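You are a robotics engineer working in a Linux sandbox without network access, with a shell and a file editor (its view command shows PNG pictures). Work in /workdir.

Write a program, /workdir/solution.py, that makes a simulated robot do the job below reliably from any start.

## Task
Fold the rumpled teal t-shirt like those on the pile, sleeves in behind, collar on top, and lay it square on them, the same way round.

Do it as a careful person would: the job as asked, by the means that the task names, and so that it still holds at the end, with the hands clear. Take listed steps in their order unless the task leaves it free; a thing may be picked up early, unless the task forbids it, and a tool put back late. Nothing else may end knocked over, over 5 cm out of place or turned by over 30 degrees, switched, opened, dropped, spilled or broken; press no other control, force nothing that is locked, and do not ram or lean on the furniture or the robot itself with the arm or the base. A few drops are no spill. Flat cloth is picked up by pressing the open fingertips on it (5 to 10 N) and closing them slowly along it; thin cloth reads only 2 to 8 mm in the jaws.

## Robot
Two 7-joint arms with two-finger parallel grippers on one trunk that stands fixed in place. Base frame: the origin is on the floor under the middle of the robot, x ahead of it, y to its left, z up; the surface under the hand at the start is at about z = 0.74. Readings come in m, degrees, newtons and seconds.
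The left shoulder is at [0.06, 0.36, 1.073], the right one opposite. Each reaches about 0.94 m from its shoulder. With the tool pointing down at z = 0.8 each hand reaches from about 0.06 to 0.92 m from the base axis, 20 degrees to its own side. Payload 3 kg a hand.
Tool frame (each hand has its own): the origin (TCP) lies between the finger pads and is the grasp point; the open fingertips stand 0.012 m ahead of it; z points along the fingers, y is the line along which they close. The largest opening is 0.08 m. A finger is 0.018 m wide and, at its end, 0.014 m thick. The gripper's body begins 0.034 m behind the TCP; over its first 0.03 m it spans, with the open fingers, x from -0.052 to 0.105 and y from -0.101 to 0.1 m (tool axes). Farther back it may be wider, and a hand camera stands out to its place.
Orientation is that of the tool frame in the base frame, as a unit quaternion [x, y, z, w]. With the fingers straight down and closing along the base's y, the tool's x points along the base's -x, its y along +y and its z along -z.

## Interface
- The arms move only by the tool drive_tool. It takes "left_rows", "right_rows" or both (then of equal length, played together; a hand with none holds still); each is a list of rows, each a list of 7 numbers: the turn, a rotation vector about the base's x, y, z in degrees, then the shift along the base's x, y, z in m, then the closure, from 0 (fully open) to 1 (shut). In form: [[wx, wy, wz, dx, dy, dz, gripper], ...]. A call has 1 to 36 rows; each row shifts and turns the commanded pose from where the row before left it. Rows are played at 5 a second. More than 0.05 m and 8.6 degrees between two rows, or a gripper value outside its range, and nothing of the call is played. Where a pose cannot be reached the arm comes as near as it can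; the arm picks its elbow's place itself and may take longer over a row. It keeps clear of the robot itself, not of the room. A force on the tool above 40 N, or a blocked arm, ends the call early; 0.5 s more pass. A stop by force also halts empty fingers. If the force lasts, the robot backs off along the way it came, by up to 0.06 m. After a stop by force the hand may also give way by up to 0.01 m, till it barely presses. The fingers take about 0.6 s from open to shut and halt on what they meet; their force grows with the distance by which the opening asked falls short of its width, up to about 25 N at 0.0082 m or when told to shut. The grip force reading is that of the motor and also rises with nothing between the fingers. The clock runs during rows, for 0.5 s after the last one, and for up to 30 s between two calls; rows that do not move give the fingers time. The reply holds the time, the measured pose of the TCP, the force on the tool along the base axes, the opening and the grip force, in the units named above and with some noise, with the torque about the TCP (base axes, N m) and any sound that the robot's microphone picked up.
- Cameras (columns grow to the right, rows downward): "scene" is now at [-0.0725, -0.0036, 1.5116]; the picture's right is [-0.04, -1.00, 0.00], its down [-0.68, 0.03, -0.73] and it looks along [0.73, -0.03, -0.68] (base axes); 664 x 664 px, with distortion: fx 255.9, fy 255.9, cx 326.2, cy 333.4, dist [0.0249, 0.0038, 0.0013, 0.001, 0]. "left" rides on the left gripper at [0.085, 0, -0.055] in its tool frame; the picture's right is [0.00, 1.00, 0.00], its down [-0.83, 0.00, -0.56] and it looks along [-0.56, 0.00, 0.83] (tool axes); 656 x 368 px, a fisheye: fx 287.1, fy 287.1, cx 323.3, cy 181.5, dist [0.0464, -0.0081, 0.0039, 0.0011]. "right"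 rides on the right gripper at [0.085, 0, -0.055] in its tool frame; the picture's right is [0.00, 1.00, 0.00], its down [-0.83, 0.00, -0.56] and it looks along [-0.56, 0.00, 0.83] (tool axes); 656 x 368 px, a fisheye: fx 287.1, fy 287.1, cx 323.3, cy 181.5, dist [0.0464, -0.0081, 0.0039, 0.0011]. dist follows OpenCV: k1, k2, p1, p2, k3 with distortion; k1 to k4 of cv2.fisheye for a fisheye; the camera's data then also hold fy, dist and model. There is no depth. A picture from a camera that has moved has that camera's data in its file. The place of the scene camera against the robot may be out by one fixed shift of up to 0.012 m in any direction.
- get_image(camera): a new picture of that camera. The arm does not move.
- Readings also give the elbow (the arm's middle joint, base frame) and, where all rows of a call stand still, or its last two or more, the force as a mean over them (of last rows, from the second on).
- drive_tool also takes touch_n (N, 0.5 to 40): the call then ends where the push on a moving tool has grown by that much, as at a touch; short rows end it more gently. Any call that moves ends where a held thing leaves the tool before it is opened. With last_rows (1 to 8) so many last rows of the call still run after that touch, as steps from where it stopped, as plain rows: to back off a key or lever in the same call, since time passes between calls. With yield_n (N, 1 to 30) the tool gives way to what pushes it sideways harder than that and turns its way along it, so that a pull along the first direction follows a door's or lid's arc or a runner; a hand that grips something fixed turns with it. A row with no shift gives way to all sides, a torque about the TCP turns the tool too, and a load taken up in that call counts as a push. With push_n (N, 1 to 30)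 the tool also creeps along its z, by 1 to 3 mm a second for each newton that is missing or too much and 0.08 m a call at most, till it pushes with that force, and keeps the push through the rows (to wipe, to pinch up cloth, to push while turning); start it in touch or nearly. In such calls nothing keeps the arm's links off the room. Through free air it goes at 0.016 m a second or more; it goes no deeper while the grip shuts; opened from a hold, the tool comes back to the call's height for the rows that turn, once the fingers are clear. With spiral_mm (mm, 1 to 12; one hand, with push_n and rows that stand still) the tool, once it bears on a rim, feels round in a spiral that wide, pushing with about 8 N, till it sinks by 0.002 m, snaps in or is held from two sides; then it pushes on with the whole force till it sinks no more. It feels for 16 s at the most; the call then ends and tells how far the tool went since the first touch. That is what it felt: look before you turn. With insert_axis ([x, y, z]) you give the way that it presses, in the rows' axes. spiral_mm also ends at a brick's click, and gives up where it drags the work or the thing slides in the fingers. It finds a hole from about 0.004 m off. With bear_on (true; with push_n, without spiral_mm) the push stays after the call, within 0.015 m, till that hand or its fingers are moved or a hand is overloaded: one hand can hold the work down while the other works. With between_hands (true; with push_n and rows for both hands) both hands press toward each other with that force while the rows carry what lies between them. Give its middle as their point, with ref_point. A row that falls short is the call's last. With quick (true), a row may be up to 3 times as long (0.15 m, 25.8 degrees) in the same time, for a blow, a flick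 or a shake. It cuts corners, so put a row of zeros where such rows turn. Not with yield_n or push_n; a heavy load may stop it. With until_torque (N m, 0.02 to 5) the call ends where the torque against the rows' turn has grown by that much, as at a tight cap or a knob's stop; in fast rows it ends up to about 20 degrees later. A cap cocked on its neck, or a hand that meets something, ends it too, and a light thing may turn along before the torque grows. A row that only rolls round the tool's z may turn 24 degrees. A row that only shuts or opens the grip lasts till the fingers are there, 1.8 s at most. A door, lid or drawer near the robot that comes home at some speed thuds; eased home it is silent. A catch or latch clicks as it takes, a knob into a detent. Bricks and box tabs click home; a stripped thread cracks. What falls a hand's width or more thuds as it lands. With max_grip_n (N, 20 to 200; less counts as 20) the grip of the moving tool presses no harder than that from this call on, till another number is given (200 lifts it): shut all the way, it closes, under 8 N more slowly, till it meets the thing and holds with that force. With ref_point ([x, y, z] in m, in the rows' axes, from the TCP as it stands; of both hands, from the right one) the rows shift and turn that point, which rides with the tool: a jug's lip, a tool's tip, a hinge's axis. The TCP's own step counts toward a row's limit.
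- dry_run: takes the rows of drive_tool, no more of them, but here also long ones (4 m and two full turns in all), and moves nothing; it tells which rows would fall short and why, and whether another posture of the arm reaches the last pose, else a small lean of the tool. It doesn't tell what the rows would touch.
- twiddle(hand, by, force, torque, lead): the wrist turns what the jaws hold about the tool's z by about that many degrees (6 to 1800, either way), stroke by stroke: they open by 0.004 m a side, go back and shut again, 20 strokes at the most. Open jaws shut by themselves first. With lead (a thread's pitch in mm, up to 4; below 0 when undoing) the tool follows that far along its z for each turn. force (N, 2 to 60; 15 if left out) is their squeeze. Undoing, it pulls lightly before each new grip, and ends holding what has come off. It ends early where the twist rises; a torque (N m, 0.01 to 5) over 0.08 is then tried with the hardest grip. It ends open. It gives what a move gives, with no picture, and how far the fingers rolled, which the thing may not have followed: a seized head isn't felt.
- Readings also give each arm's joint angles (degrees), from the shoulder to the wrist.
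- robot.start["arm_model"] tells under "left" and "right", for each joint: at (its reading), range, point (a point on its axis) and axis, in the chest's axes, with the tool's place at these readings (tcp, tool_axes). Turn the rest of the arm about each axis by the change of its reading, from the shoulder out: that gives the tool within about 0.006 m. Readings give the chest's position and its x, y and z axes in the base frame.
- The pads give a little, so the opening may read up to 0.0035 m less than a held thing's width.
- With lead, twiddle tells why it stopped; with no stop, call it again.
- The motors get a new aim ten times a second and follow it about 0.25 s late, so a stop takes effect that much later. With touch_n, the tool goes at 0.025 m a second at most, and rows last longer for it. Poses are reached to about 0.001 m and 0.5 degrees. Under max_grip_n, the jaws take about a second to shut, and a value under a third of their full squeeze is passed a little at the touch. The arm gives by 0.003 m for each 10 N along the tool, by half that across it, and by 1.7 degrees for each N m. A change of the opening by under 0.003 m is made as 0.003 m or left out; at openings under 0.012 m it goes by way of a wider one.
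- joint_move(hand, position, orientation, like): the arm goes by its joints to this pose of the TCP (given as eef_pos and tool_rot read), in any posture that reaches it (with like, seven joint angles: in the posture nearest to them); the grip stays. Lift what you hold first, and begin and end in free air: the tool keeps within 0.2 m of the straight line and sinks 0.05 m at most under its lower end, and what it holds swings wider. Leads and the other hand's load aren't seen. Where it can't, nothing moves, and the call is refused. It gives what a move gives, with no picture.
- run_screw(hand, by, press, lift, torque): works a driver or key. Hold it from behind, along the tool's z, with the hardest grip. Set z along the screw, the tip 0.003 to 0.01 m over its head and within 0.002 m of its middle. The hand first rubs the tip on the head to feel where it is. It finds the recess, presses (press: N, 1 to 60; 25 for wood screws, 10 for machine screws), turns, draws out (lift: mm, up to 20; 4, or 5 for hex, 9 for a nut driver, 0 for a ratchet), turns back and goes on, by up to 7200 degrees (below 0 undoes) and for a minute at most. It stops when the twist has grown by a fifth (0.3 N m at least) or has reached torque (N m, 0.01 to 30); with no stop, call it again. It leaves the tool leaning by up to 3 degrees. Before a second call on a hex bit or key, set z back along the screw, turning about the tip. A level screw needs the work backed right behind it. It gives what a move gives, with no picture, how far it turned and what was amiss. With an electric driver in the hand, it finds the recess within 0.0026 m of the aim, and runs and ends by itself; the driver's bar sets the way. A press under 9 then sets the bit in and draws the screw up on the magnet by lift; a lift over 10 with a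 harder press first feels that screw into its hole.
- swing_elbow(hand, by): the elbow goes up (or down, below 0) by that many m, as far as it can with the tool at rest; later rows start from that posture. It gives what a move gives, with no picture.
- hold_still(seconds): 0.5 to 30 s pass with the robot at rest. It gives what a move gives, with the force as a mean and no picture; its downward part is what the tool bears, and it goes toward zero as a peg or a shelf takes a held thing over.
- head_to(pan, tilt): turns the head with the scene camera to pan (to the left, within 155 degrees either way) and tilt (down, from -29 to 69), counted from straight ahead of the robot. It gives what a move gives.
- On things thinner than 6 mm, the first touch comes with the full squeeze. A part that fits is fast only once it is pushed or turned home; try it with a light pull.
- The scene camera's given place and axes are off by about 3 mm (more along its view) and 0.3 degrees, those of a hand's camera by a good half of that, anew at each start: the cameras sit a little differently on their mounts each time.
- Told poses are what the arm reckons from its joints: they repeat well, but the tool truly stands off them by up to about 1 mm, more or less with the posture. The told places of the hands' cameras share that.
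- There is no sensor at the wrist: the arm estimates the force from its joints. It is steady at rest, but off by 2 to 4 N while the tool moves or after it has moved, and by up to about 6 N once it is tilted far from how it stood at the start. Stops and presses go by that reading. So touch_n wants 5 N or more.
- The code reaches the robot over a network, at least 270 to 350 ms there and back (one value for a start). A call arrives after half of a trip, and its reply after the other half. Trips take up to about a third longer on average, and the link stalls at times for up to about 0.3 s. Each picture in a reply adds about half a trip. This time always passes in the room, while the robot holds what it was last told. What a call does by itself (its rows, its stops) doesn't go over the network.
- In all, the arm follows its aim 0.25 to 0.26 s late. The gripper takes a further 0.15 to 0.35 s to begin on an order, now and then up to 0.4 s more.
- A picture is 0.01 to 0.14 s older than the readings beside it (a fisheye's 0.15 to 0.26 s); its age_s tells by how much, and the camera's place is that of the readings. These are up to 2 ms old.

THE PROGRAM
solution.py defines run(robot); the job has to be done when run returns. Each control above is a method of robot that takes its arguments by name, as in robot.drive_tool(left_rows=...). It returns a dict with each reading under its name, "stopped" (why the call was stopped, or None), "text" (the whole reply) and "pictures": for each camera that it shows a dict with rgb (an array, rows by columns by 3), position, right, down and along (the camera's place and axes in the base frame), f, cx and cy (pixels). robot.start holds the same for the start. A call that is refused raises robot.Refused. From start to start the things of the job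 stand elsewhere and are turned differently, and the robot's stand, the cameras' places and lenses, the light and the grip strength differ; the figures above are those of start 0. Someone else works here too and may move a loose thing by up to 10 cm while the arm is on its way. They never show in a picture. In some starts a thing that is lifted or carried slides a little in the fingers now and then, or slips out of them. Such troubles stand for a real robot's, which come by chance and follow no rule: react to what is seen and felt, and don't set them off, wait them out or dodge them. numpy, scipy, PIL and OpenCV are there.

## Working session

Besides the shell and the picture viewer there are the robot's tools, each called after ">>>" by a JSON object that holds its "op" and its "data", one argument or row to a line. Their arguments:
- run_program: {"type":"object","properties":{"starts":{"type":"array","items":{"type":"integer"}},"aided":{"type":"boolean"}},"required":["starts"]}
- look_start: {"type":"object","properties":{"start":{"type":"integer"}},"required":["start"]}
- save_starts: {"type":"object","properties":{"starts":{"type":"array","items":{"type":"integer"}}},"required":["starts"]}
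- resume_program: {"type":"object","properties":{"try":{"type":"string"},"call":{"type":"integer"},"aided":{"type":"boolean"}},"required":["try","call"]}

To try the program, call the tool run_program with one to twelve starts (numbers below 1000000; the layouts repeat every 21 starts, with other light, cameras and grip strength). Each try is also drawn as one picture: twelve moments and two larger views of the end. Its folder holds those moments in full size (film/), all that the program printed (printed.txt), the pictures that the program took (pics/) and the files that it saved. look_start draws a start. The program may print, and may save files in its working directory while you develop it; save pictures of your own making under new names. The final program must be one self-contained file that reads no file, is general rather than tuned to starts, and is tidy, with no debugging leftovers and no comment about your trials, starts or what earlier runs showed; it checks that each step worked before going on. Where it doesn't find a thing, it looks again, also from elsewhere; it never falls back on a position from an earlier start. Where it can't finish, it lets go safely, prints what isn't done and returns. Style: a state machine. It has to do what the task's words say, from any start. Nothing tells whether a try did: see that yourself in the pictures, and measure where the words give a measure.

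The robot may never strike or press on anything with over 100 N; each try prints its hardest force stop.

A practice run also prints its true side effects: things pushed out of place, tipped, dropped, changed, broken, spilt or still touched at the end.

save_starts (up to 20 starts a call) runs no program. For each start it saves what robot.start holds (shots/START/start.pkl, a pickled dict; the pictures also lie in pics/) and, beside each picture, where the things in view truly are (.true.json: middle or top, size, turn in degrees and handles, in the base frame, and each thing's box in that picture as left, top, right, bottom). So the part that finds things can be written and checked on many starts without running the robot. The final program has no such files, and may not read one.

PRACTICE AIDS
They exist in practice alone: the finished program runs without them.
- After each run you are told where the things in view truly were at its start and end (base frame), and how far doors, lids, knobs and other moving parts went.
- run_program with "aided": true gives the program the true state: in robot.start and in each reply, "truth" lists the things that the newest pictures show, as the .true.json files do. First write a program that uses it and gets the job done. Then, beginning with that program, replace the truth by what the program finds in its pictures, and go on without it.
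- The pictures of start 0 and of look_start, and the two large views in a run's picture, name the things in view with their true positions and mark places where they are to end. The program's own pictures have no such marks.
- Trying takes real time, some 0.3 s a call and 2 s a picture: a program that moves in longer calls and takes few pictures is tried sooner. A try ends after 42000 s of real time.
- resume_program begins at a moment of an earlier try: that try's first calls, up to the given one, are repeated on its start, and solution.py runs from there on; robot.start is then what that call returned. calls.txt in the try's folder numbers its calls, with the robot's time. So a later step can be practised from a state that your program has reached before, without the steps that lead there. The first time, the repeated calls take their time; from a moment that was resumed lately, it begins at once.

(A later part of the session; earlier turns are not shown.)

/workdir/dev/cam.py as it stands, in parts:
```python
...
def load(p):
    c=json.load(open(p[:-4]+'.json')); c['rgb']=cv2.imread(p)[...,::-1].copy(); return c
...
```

View /workdir/dev/o.png

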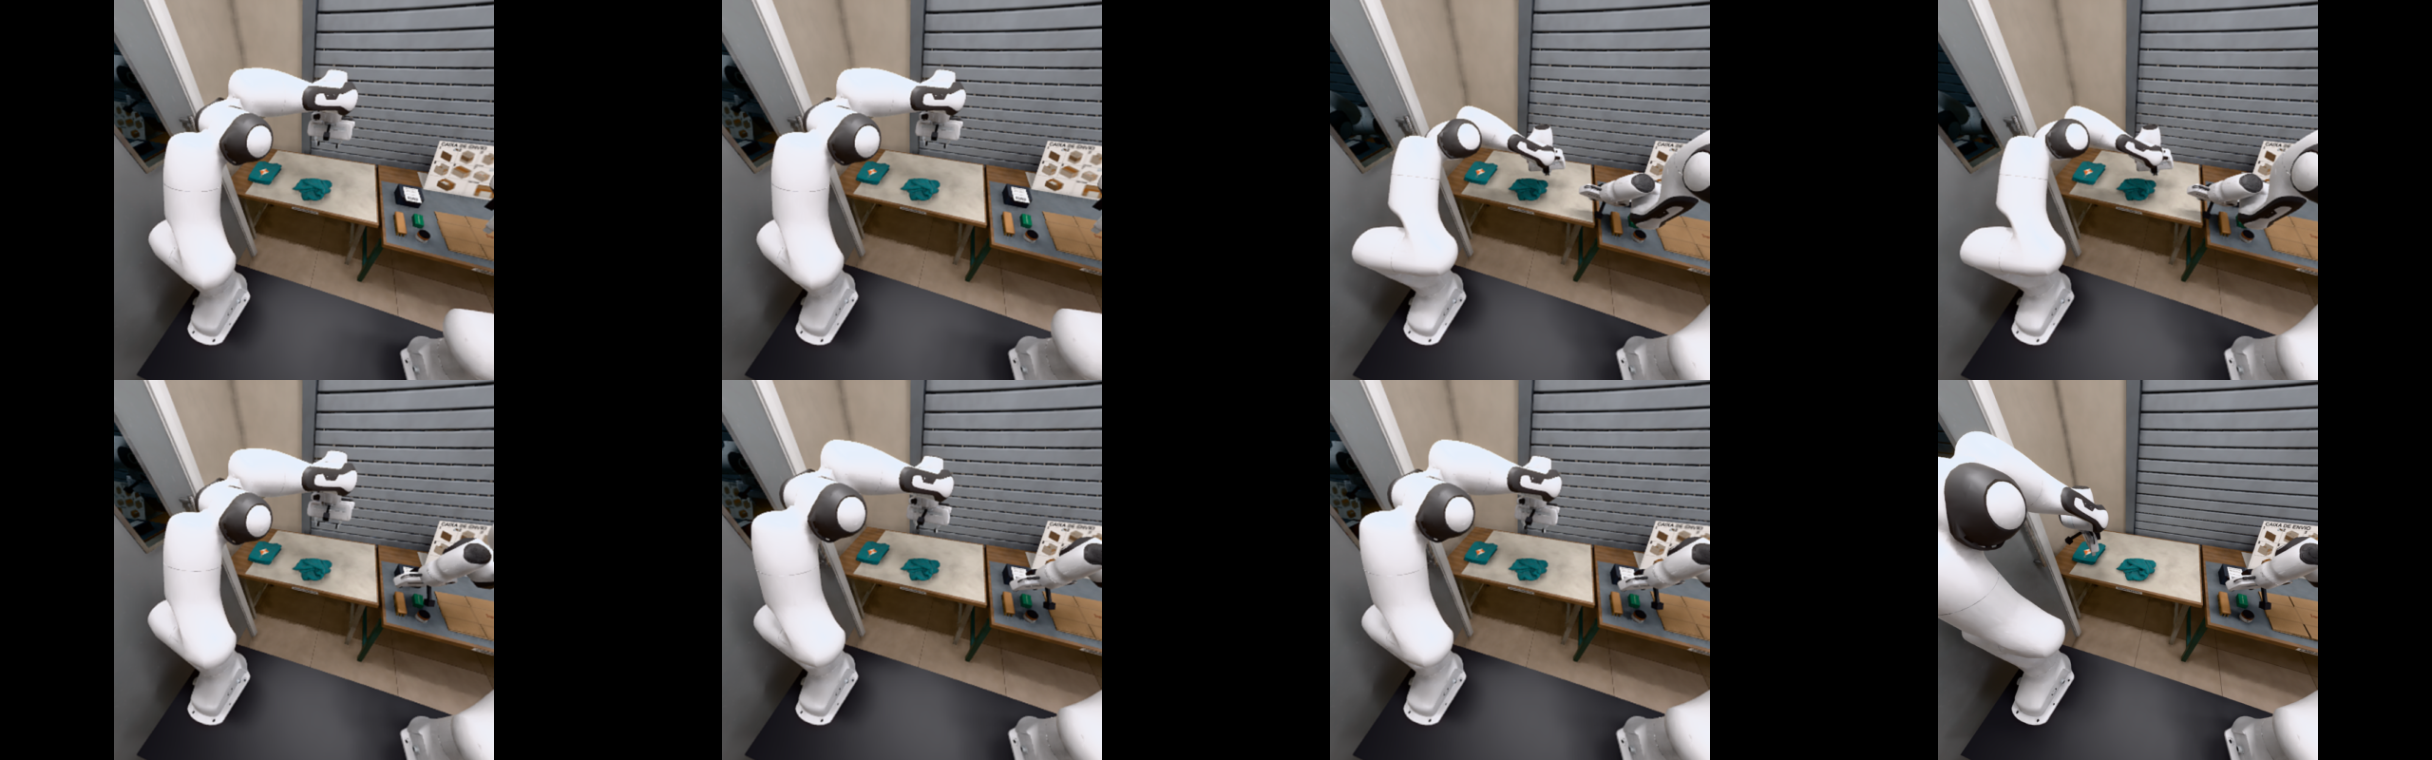

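```bash
cd /workdir/dev; python3 - <<'E'
import pickle,numpy as np
s=pickle.load(open('/workdir/shots/6/start.pkl','rb'))
for h in('left','right'): print(h,s['arm_model'][h]['range'],s['arm_model'][h]['at'])
E
cat ik.py; grep -vE "^   c|^dry|^RES|^right hand" ../runs/021_start6/log.txt | cut -c1-200 | head; cat ../runs/021_start6/printed.txt | head
```

```text
left [[-164.0, 164.0], [-99.0, 99.0], [-164.0, 164.0], [6.0, 174.0], [-164.0, 164.0], [-33.0, 179.0], [-209.0, 119.0]] [1.02, -16.75, -0.14, 139.49, -0.04, 57.26, 0.89]
right [[-164.0, 164.0], [-99.0, 99.0], [-164.0, 164.0], [6.0, 174.0], [-164.0, 164.0], [-33.0, 179.0], [-209.0, 119.0]] [18.24, 15.28, 5.7, 98.86, -1.64, 65.89, 24.39]
import json,pickle,numpy as np
from scipy.spatial.transform import Rotation as Rot
M=pickle.load(open('/workdir/shots/0/start.pkl','rb'))['arm_model']
CH=np.array([0,0,1.0729])
def rod(a,t):
    K=np.array([[0,-a[2],a[1]],[a[2],0,-a[0]],[-a[1],a[0],0]]); return np.eye(3)+np.sin(t)*K+(1-np.cos(t))*K@K
class Arm:
    def __init__(s,h):
        m=M[h]; s.h=h; s.at=np.radians(m['at']); s.P=np.array(m['point'])+CH; s.A=np.array(m['axis']); s.A/=np.linalg.norm(s.A,axis=1)[:,None]
        s.tcp=np.array(m['tcp'])+CH; s.T=Rot.from_matrix(np.array(m['tool_axes']).T).as_matrix(); s.rng=np.radians(m['range'])
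    def fk(s,q):
        R=np.eye(3); t=np.zeros(3); P=[];A=[]
        for i in range(7):
            p=R@s.P[i]+t; a=R@s.A[i]; P.append(p);A.append(a); Q=rod(a,q[i]-s.at[i]); R=Q@R; t=Q@(t-p)+p
        return R@s.tcp+t,R@s.T,np.array(P),np.array(A)
    def step(s,q,p,R,W=np.ones(7),k=0,home=None,lam=1e-4,it=3):
        for j in range(it):
            x,T,P,A=s.fk(q); J=np.vstack([np.cross(A,x-P).T,A.T*0.3])
            E=R@T.T; e=np.r_[p-x,0.15*np.array([E[2,1]-E[1,2],E[0,2]-E[2,0],E[1,0]-E[0,1]])]
            Jp=W[:,None]*J.T@np.linalg.inv(J*W@J.T+lam*np.eye(6)); dq=Jp@e
            if j==0 and np.any(k): dq+=(np.eye(7)-Jp@J)@(k*(home-q))
            q=np.clip(q+dq,s.rng[:,0],s.rng[:,1])
        return q
if __name__=='__main__':
    ns={}; exec(open('src/a_base.py').read()+open('src/c_arms.py').read(),ns)
    res=[]
    for k in (0,1,3,4,6,11):
        D=json.load(open(f'/workdir/runs/010_start{k}/kin.json'))
        for h in('left','right'):
            A=Arm(h)
            for a,b in zip(D,D[1:]):
                if b['tag']!='move': continue
                q=np.radians(a[h]['q']); pa,pb=np.array(a[h]['aim']),np.array(b[h]['aim']); n=max(2,int(np.linalg.norm(pa[:3]-pb[:3])/0.02),int(abs(pa[3]-pb[3])/4))
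                for t in np.arange(1,n+1)/n:
                    p=pa+t*(pb-pa); q=A.step(q,p[:3],ns['rotation'](p).as_matrix())
                d=np.array(b[h]['q'])-np.degrees(q); res.append((k,h,a[h]['q'],b[h]['q'],d))
    np.set_printoptions(precision=1,suppress=True,linewidth=200)
    d=np.array([r[4] for r in res]); print(d.std(0), np.array([np.subtract(r[3],r[2]) for r in res]).std(0))
    for r in sorted(res,key=lambda r:-abs(r[4][2]))[:14]: print(r[0],r[1],np.array(r[2]),np.array(r[3]),r[4])
pile [0.795,0.535] 1.54 [0.176,0.186] 0.2267 print [0.776,0.538] 0.784
mat [0.568,-0.228]
half [0.729,0.206,0.755,-180.0,-10.0,-0.0,0.035] [0.603,0.206,0.755,0.0,30.0,0.0,0.035] start [0.666,0.271] travel 0.3805 [0.729,-0.11,0.79,-180.0,8.002,-12.647,0.0] [0.603,-0.11,0.79,0.0,30.0,20.0,0.
carry [0.6,0.046,0.755,0.0,30.0,-0.0,0.06] [0.74,0.046,0.755,180.0,8.0,-0.0,0.06] [0.826,-0.022,0.956,-88.46,15.703,-23.613,0.0] [0.83,-0.162,0.956,91.54,7.467,19.939,0.0] foot [0.588,-0.098]
carry [0.6,0.066,0.755,0.0,30.0,-0.0,0.06] [0.74,0.066,0.755,180.0,12.0,-0.0,0.06] [0.826,-0.022,0.956,-88.46,15.703,-23.613,0.0] [0.83,-0.162,0.956,91.54,7.467,19.939,0.0] foot [0.588,-0.098]
```

```bash
cd /workdir/dev; ls; wc -l src/*; cat build.sh; cat src/a_base.py
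```

```text
big.py
build.sh
cam.py
common.py
dig.sh
e1.py
e10.py
e11.py
e2.py
e3.py
e4.py
e5.py
e6.py
e7.py
e8.py
e9.py
fake.py
fake2.py
ik.py
lanes.py
lib.py
o.png
o1.png
pile.py
replay.py
sc.py
seq.py
src
src_009
src_014
src_015
src_018
t1.py
t2.py
t3.py
t4.py
t5.py
t6.py
t7.py
t8.py
top.py
v0.py
v1.py
vary.py
vis.py
   48 src/a_base.py
  301 src/b_vision.py
  238 src/c_arms.py
  751 src/d_job.py
   54 src/z_dev.py
 1392 total
cd /workdir/dev; cat src/a_base.py src/b_vision.py src/c_arms.py src/d_job.py src/z_dev.py lanes.py vary.py > ../solution.py
"""Fold a rumpled t-shirt like those on the pile and lay it square on them."""
import cv2
import numpy as np
from scipy import ndimage
from scipy.spatial.transform import Rotation

TABLE_Z = 0.74
HANDS = ('left', 'right')
SIDE = {'left': 1, 'right': -1}
OTHER = {'left': 'right', 'right': 'left'}

# Half of a flat t-shirt: (out from the middle line, down from the neck), in m.
NAPE = np.array([0.0, 0.012])
NECK = np.array([0.053, 0.0])
SHOULDER = np.array([0.141, 0.043])
CUFF_TOP = np.array([0.251, 0.119])
CUFF_LOW = np.array([0.194, 0.195])
ARMPIT = np.array([0.157, 0.182])
HEM = np.array([0.157, 0.434])
HALF_SHIRT = np.array([NAPE, NECK, SHOULDER, CUFF_TOP, CUFF_LOW, ARMPIT, HEM, [0.0, HEM[1]]])
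SEAM_LENGTH = HEM[1] - ARMPIT[1]


def unit(degrees):
    a = np.radians(degrees)
    return np.stack([np.cos(a), np.sin(a)], -1)


def bearing(v):
    return float(np.degrees(np.arctan2(v[1], v[0])))


def wrap(degrees):
    return (degrees + 180) % 360 - 180


def length(v):
    return float(np.linalg.norm(v))


def towards(start, end):
    return (end - start) / max(length(end - start), 1e-9)


def left_of(v):
    return np.stack([-v[..., 1], v[..., 0]], -1)
```

```bash
cd /workdir/dev; cat src/c_arms.py
```

```text
# ---------------------------------------------------------------- moving
#
# A pose is [x, y, z, yaw, lean x, lean y, opening]: the tool points down, is turned by yaw
# (0: camera toward the robot) and leans so that the fingers point along the lean (degrees).

XY, Z, YAW, LEAN, OPENING = slice(0, 2), 2, 3, slice(4, 6), 6
WIDE_OPEN = 0.08
THINNEST = 0.0008
TOUCH_Z = TABLE_Z + 0.015
POINT_DOWN = Rotation.from_quat([0, 1, 0, 0])
FULL_STRETCH = 0.703


class Interrupted(Exception):
    """A move did not go as planned."""


def pose(xy, z, yaw, lean=(0, 0), opening=0.0):
    return np.array([*xy, z, yaw, *lean, opening], float)


def changed(old, shift=(0, 0), up=0.0, turn=0.0, opening=None):
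    new = old + [*shift, up, turn, 0, 0, 0]
    if opening is not None:
        new[OPENING] = opening
    return new


def leaning(lean):
    return Rotation.from_rotvec([lean[1], -lean[0], 0], degrees=True)


def rotation(p):
    return leaning(p[LEAN]) * Rotation.from_euler('z', p[YAW], degrees=True) * POINT_DOWN


def shoulder(hand):
    return np.array([0.06, 0.36 * SIDE[hand], 1.073])


def heading(hand, xy):
    return bearing(xy - shoulder(hand)[XY])


def fingers_axis(p):
    tilt = np.radians(length(p[LEAN]))
    return np.append(np.sin(tilt) * towards(0, p[LEAN]), -np.cos(tilt))


def wrist(p):
    return p[:3] - 0.207 * fingers_axis(p)


def stretch(hand, p):
    """Distance from the shoulder to the end of the forearm in this pose."""
    axis, span = fingers_axis(p), wrist(p) - shoulder(hand)
    return np.hypot(span @ axis, length(span - (span @ axis) * axis) - 0.088)


def reaching(hand, xy, z, yaw, lean=(0, 0), opening=0.0):
    """A pose that leans farther outward as far as the reach needs. Open fingertips stay level with each other."""
    outward = unit(heading(hand, np.asarray(xy)))
    if opening:
        outward = unit(yaw) * np.sign(unit(yaw) @ outward)
    options = [pose(xy, z, yaw, lean + tilt * outward, opening) for tilt in range(0, 56, 2)]
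    return min(options, key=lambda p: max(stretch(hand, p), FULL_STRETCH - 0.008))


def clearance(poses):
    """How far each wrist keeps from the other arm, seen from above; 0 where the arms cross."""
    gaps, beyond = [], []
    for hand in HANDS:
        own, base, other = wrist(poses[hand])[XY], shoulder(OTHER[hand])[XY], wrist(poses[OTHER[hand]])[XY]
        arm = towards(base, other)
        beside = SIDE[hand] * (own - base) @ left_of(arm)
        gaps.append(abs(beside) if (own - other) @ arm < 0 else length(own - other))
        beyond.append(beside < 0)
    return 0.0 if all(beyond) else min(gaps)


def rows_along(track):
    return [[*map(float, (rotation(b) * rotation(a).inv()).as_rotvec(degrees=True)), *map(float, b[:3] - a[:3]),
             float(np.clip(1 - b[OPENING] / WIDE_OPEN, 0, 1))] for a, b in zip(track, track[1:])]


class Linkage:
    """The joints of one arm, to foresee where its elbow will go."""

    def __init__(self, model, chest):
        self.rest, self.limits = np.radians(model['at']), np.radians(model['range']).T
        self.points, self.axes = np.add(model['point'], chest), np.array(model['axis'])
        self.tcp, self.tool = np.add(model['tcp'], chest), Rotation.from_matrix(np.transpose(model['tool_axes']))

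    def approach(self, postures, p):
        """One least step of each posture toward a pose, with the elbows and the misses before it."""
        turn, shift = Rotation.identity(len(postures)), np.zeros((len(postures), 3))
        points, axes = [], []
        for point, axis, angles in zip(self.points, self.axes, (postures - self.rest).T):
            points.append(turn.apply(point) + shift)
            axes.append(turn.apply(axis))
            step = Rotation.from_rotvec(axes[-1] * angles[:, None])
            turn, shift = step * turn, step.apply(shift - points[-1]) + points[-1]
        tcp = turn.apply(self.tcp) + shift
        effects = np.stack([np.hstack([np.cross(a, tcp - q), 0.3 * a]) for a, q in zip(axes, points)], -1)
        error = np.hstack([p[:3] - tcp, 0.3 * (rotation(p) * (turn * self.tool).inv()).as_rotvec()])
        weights = np.linalg.solve(effects @ effects.transpose(0, 2, 1) + 1e-4 * np.eye(6), error[..., None])
        postures = np.clip(postures + (effects * weights).sum(1), *self.limits)
        return postures, points[3], np.linalg.norm(error, axis=1)

    def follow(self, postures, track):
        """For each posture: the elbow's places along a track, and the worst miss."""
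        elbows, misses = [], []
        for p in track:
            postures, elbow, miss = self.approach(self.approach(postures, p)[0], p)
            elbows.append(elbow)
            misses.append(miss)
        return np.array(elbows), np.max(misses, 0)


class Arms:
    """Both arms, driven from pose to pose."""

    def __init__(self, robot):
        self.robot, self.reading = robot, robot.start
        self.links = {hand: Linkage(robot.start['arm_model'][hand], robot.start['chest position']) for hand in HANDS}
        self.elbow_limit = {'left': 0.39, 'right': 0.55}
        self.aim = {}
        for hand in HANDS:
            self.aim[hand] = pose((0, 0), 0, 0, opening=self.reading[hand + '_grip_width'])
            self.aim[hand] = self.measured(hand)

    def measured(self, hand):
        turned = Rotation.from_quat(self.reading[hand + '_tool_rot'])
        axis = turned.apply([0, 0, 1])
        lean = np.degrees(np.arccos(np.clip(-axis[2], -1, 1))) * towards(0, axis[XY])
        yaw = bearing((leaning(lean).inv() * turned).apply([-1, 0, 0]))
        aim, position = self.aim[hand], self.reading[hand + '_eef_pos']
        return pose(position[:2], position[2], aim[YAW] + wrap(yaw - aim[YAW]), lean, aim[OPENING])

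    def holds(self, hand, least=THINNEST):
        return self.aim[hand][OPENING] == 0 and self.reading[hand + '_grip_width'] > least

    def holding(self):
        return [hand for hand in HANDS if self.holds(hand)]

    def plan(self, legs):
        """The poses of each hand, row by row. A leg maps hands to poses, and 'step' to m a row."""
        tracks = {hand: [self.aim[hand]] for hand in HANDS if any(hand in leg for leg in legs)}
        for leg in legs:
            moves = {hand: leg.get(hand, track[-1]) - track[-1] for hand, track in tracks.items()}
            count = max(max(length(move[:3]) / leg.get('step', 0.049), length(move[3:6]) / 8.4)
                        for move in moves.values())
            count = max(leg.get('rows', 1), int(np.ceil(count - 1e-6)))
            for hand, track in tracks.items():
                track.extend(track[-1] + np.outer(np.arange(1, count + 1) / count, moves[hand]))
        return tracks

    def play(self, tracks, **options):
        """Drives along the tracks and returns why that was stopped, or None."""
        for first in range(0, len(next(iter(tracks.values()))) - 1, 36):
            rows = {}
            for hand, track in tracks.items():
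                part = track[first:first + 37]
                rows[hand + '_rows'] = rows_along(part)
                self.aim[hand] = changed(part[-1], opening=round(part[-1][OPENING], 4))
            self.reading = self.robot.drive_tool(**rows, **options)
            if self.reading['stopped']:
                self.aim.update({hand: self.measured(hand) for hand in tracks})
                return self.reading['stopped']
        return None

    def can_reach(self, *legs):
        """Whether the arms could go through these legs without falling short or meeting each other."""
        tracks = self.plan(legs)
        count = len(next(iter(tracks.values())))
        picks = np.unique(np.linspace(0, count - 1, 25).round().astype(int))
        rows = {hand + '_rows': rows_along([track[i] for i in picks]) for hand, track in tracks.items()}
        return 'every row is in reach' in self.robot.dry_run(**rows)['text']

    def arrange_elbows(self, *legs, tight=False):
        """Swings the elbows, with the tools at rest in free air, so that they stay tucked in along these legs."""
        for hand, track in self.plan(legs).items():
            aim, inward = self.aim[hand], np.arange(-20, 71, 10)
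            postures = np.tile(self.reading[hand + '_joint angles'], (len(inward) + 1, 1)).astype(float)
            postures[1:, [0, 2, 4]] = np.outer(inward, [0.65, -1, 0.6]) - [SIDE[hand] * heading(hand, aim[XY]), 0, 0]
            postures = np.radians(postures)
            for _ in range(8):
                postures = self.links[hand].approach(postures, aim)[0]
            elbows, misses = self.links[hand].follow(postures, track)
            spread = (SIDE[hand] * elbows[..., 1] + np.clip(0.5 * (elbows[..., 0] - 0.15), 0, 0.06)).max(0)
            excess = np.maximum(spread - (0 if tight else self.elbow_limit[hand]), 0)
            costs = 100 * excess + 30 * misses + np.abs(postures[:, 2])
            best = np.argmin(costs)
            if costs[best] < costs[0] - 0.5 and aim[Z] > TABLE_Z + 0.08:
                self.reading = self.robot.joint_move(hand=hand, position=aim[:3].tolist(),
                                                     orientation=rotation(aim).as_quat().tolist(),
                                                     like=np.degrees(postures[best]).tolist())
                if self.reading['stopped']:
                    self.aim[hand] = self.measured(hand)
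                    raise Interrupted(self.reading['stopped'])

    def move(self, *legs):
        """Moves leg by leg and makes sure that the hands arrive and keep what they hold."""
        tracks = self.plan(legs)
        carrying = [hand for hand in self.holding() if hand not in tracks or tracks[hand][-1][OPENING] < 1e-6]
        stopped = self.play(tracks)
        if stopped:
            raise Interrupted(stopped)
        for hand in tracks:
            aim, actual = self.aim[hand], self.measured(hand)
            miss = length(aim[:3] - actual[:3])
            if miss > 0.006 or length(aim[3:6] - actual[3:6]) > 3:
                self.aim[hand] = actual
            if miss > 0.025:
                raise Interrupted(f'the {hand} hand fell short by {miss:.3f} m')
        if not all(self.holds(hand) for hand in carrying):
            raise Interrupted('the cloth slipped out of the fingers')

    def pinch(self, hands, floor=TOUCH_Z, least=THINNEST):
        """Presses the open fingertips on the cloth below them, shuts them along it and tells if they hold enough."""
        for hand in hands:
            down = changed(self.aim[hand], up=floor - 0.008 - self.aim[hand][Z])
            self.play(self.plan([{hand: down, 'step': 0.005}]), touch_n=6)
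        pressed = {hand: changed(self.aim[hand], up=-0.0015, turn=0.2, opening=0.75 * self.aim[hand][OPENING])
                   for hand in hands}
        shut = {hand: changed(pressed[hand], turn=0.6, opening=0) for hand in hands}
        rested = {hand: changed(shut[hand], turn=-0.8) for hand in hands}
        self.play(self.plan([pressed, {**shut, 'rows': 3}, {**rested, 'rows': 2}]))
        return all(self.holds(hand, least) for hand in hands)

    def releasing(self, poses, opening=0.03, shift=(0, 0)):
        """Legs that open the fingers at these poses and lift them clear of the cloth."""
        opened = {hand: changed(p, turn=0.6, opening=opening) for hand, p in poses.items()}
        return [{**opened, 'rows': 2},
                {**{hand: changed(p, shift, up=0.003) for hand, p in opened.items()}, 'rows': 2},
                {hand: changed(p, shift, up=0.06) for hand, p in opened.items()} | {'step': 0.03}]
```

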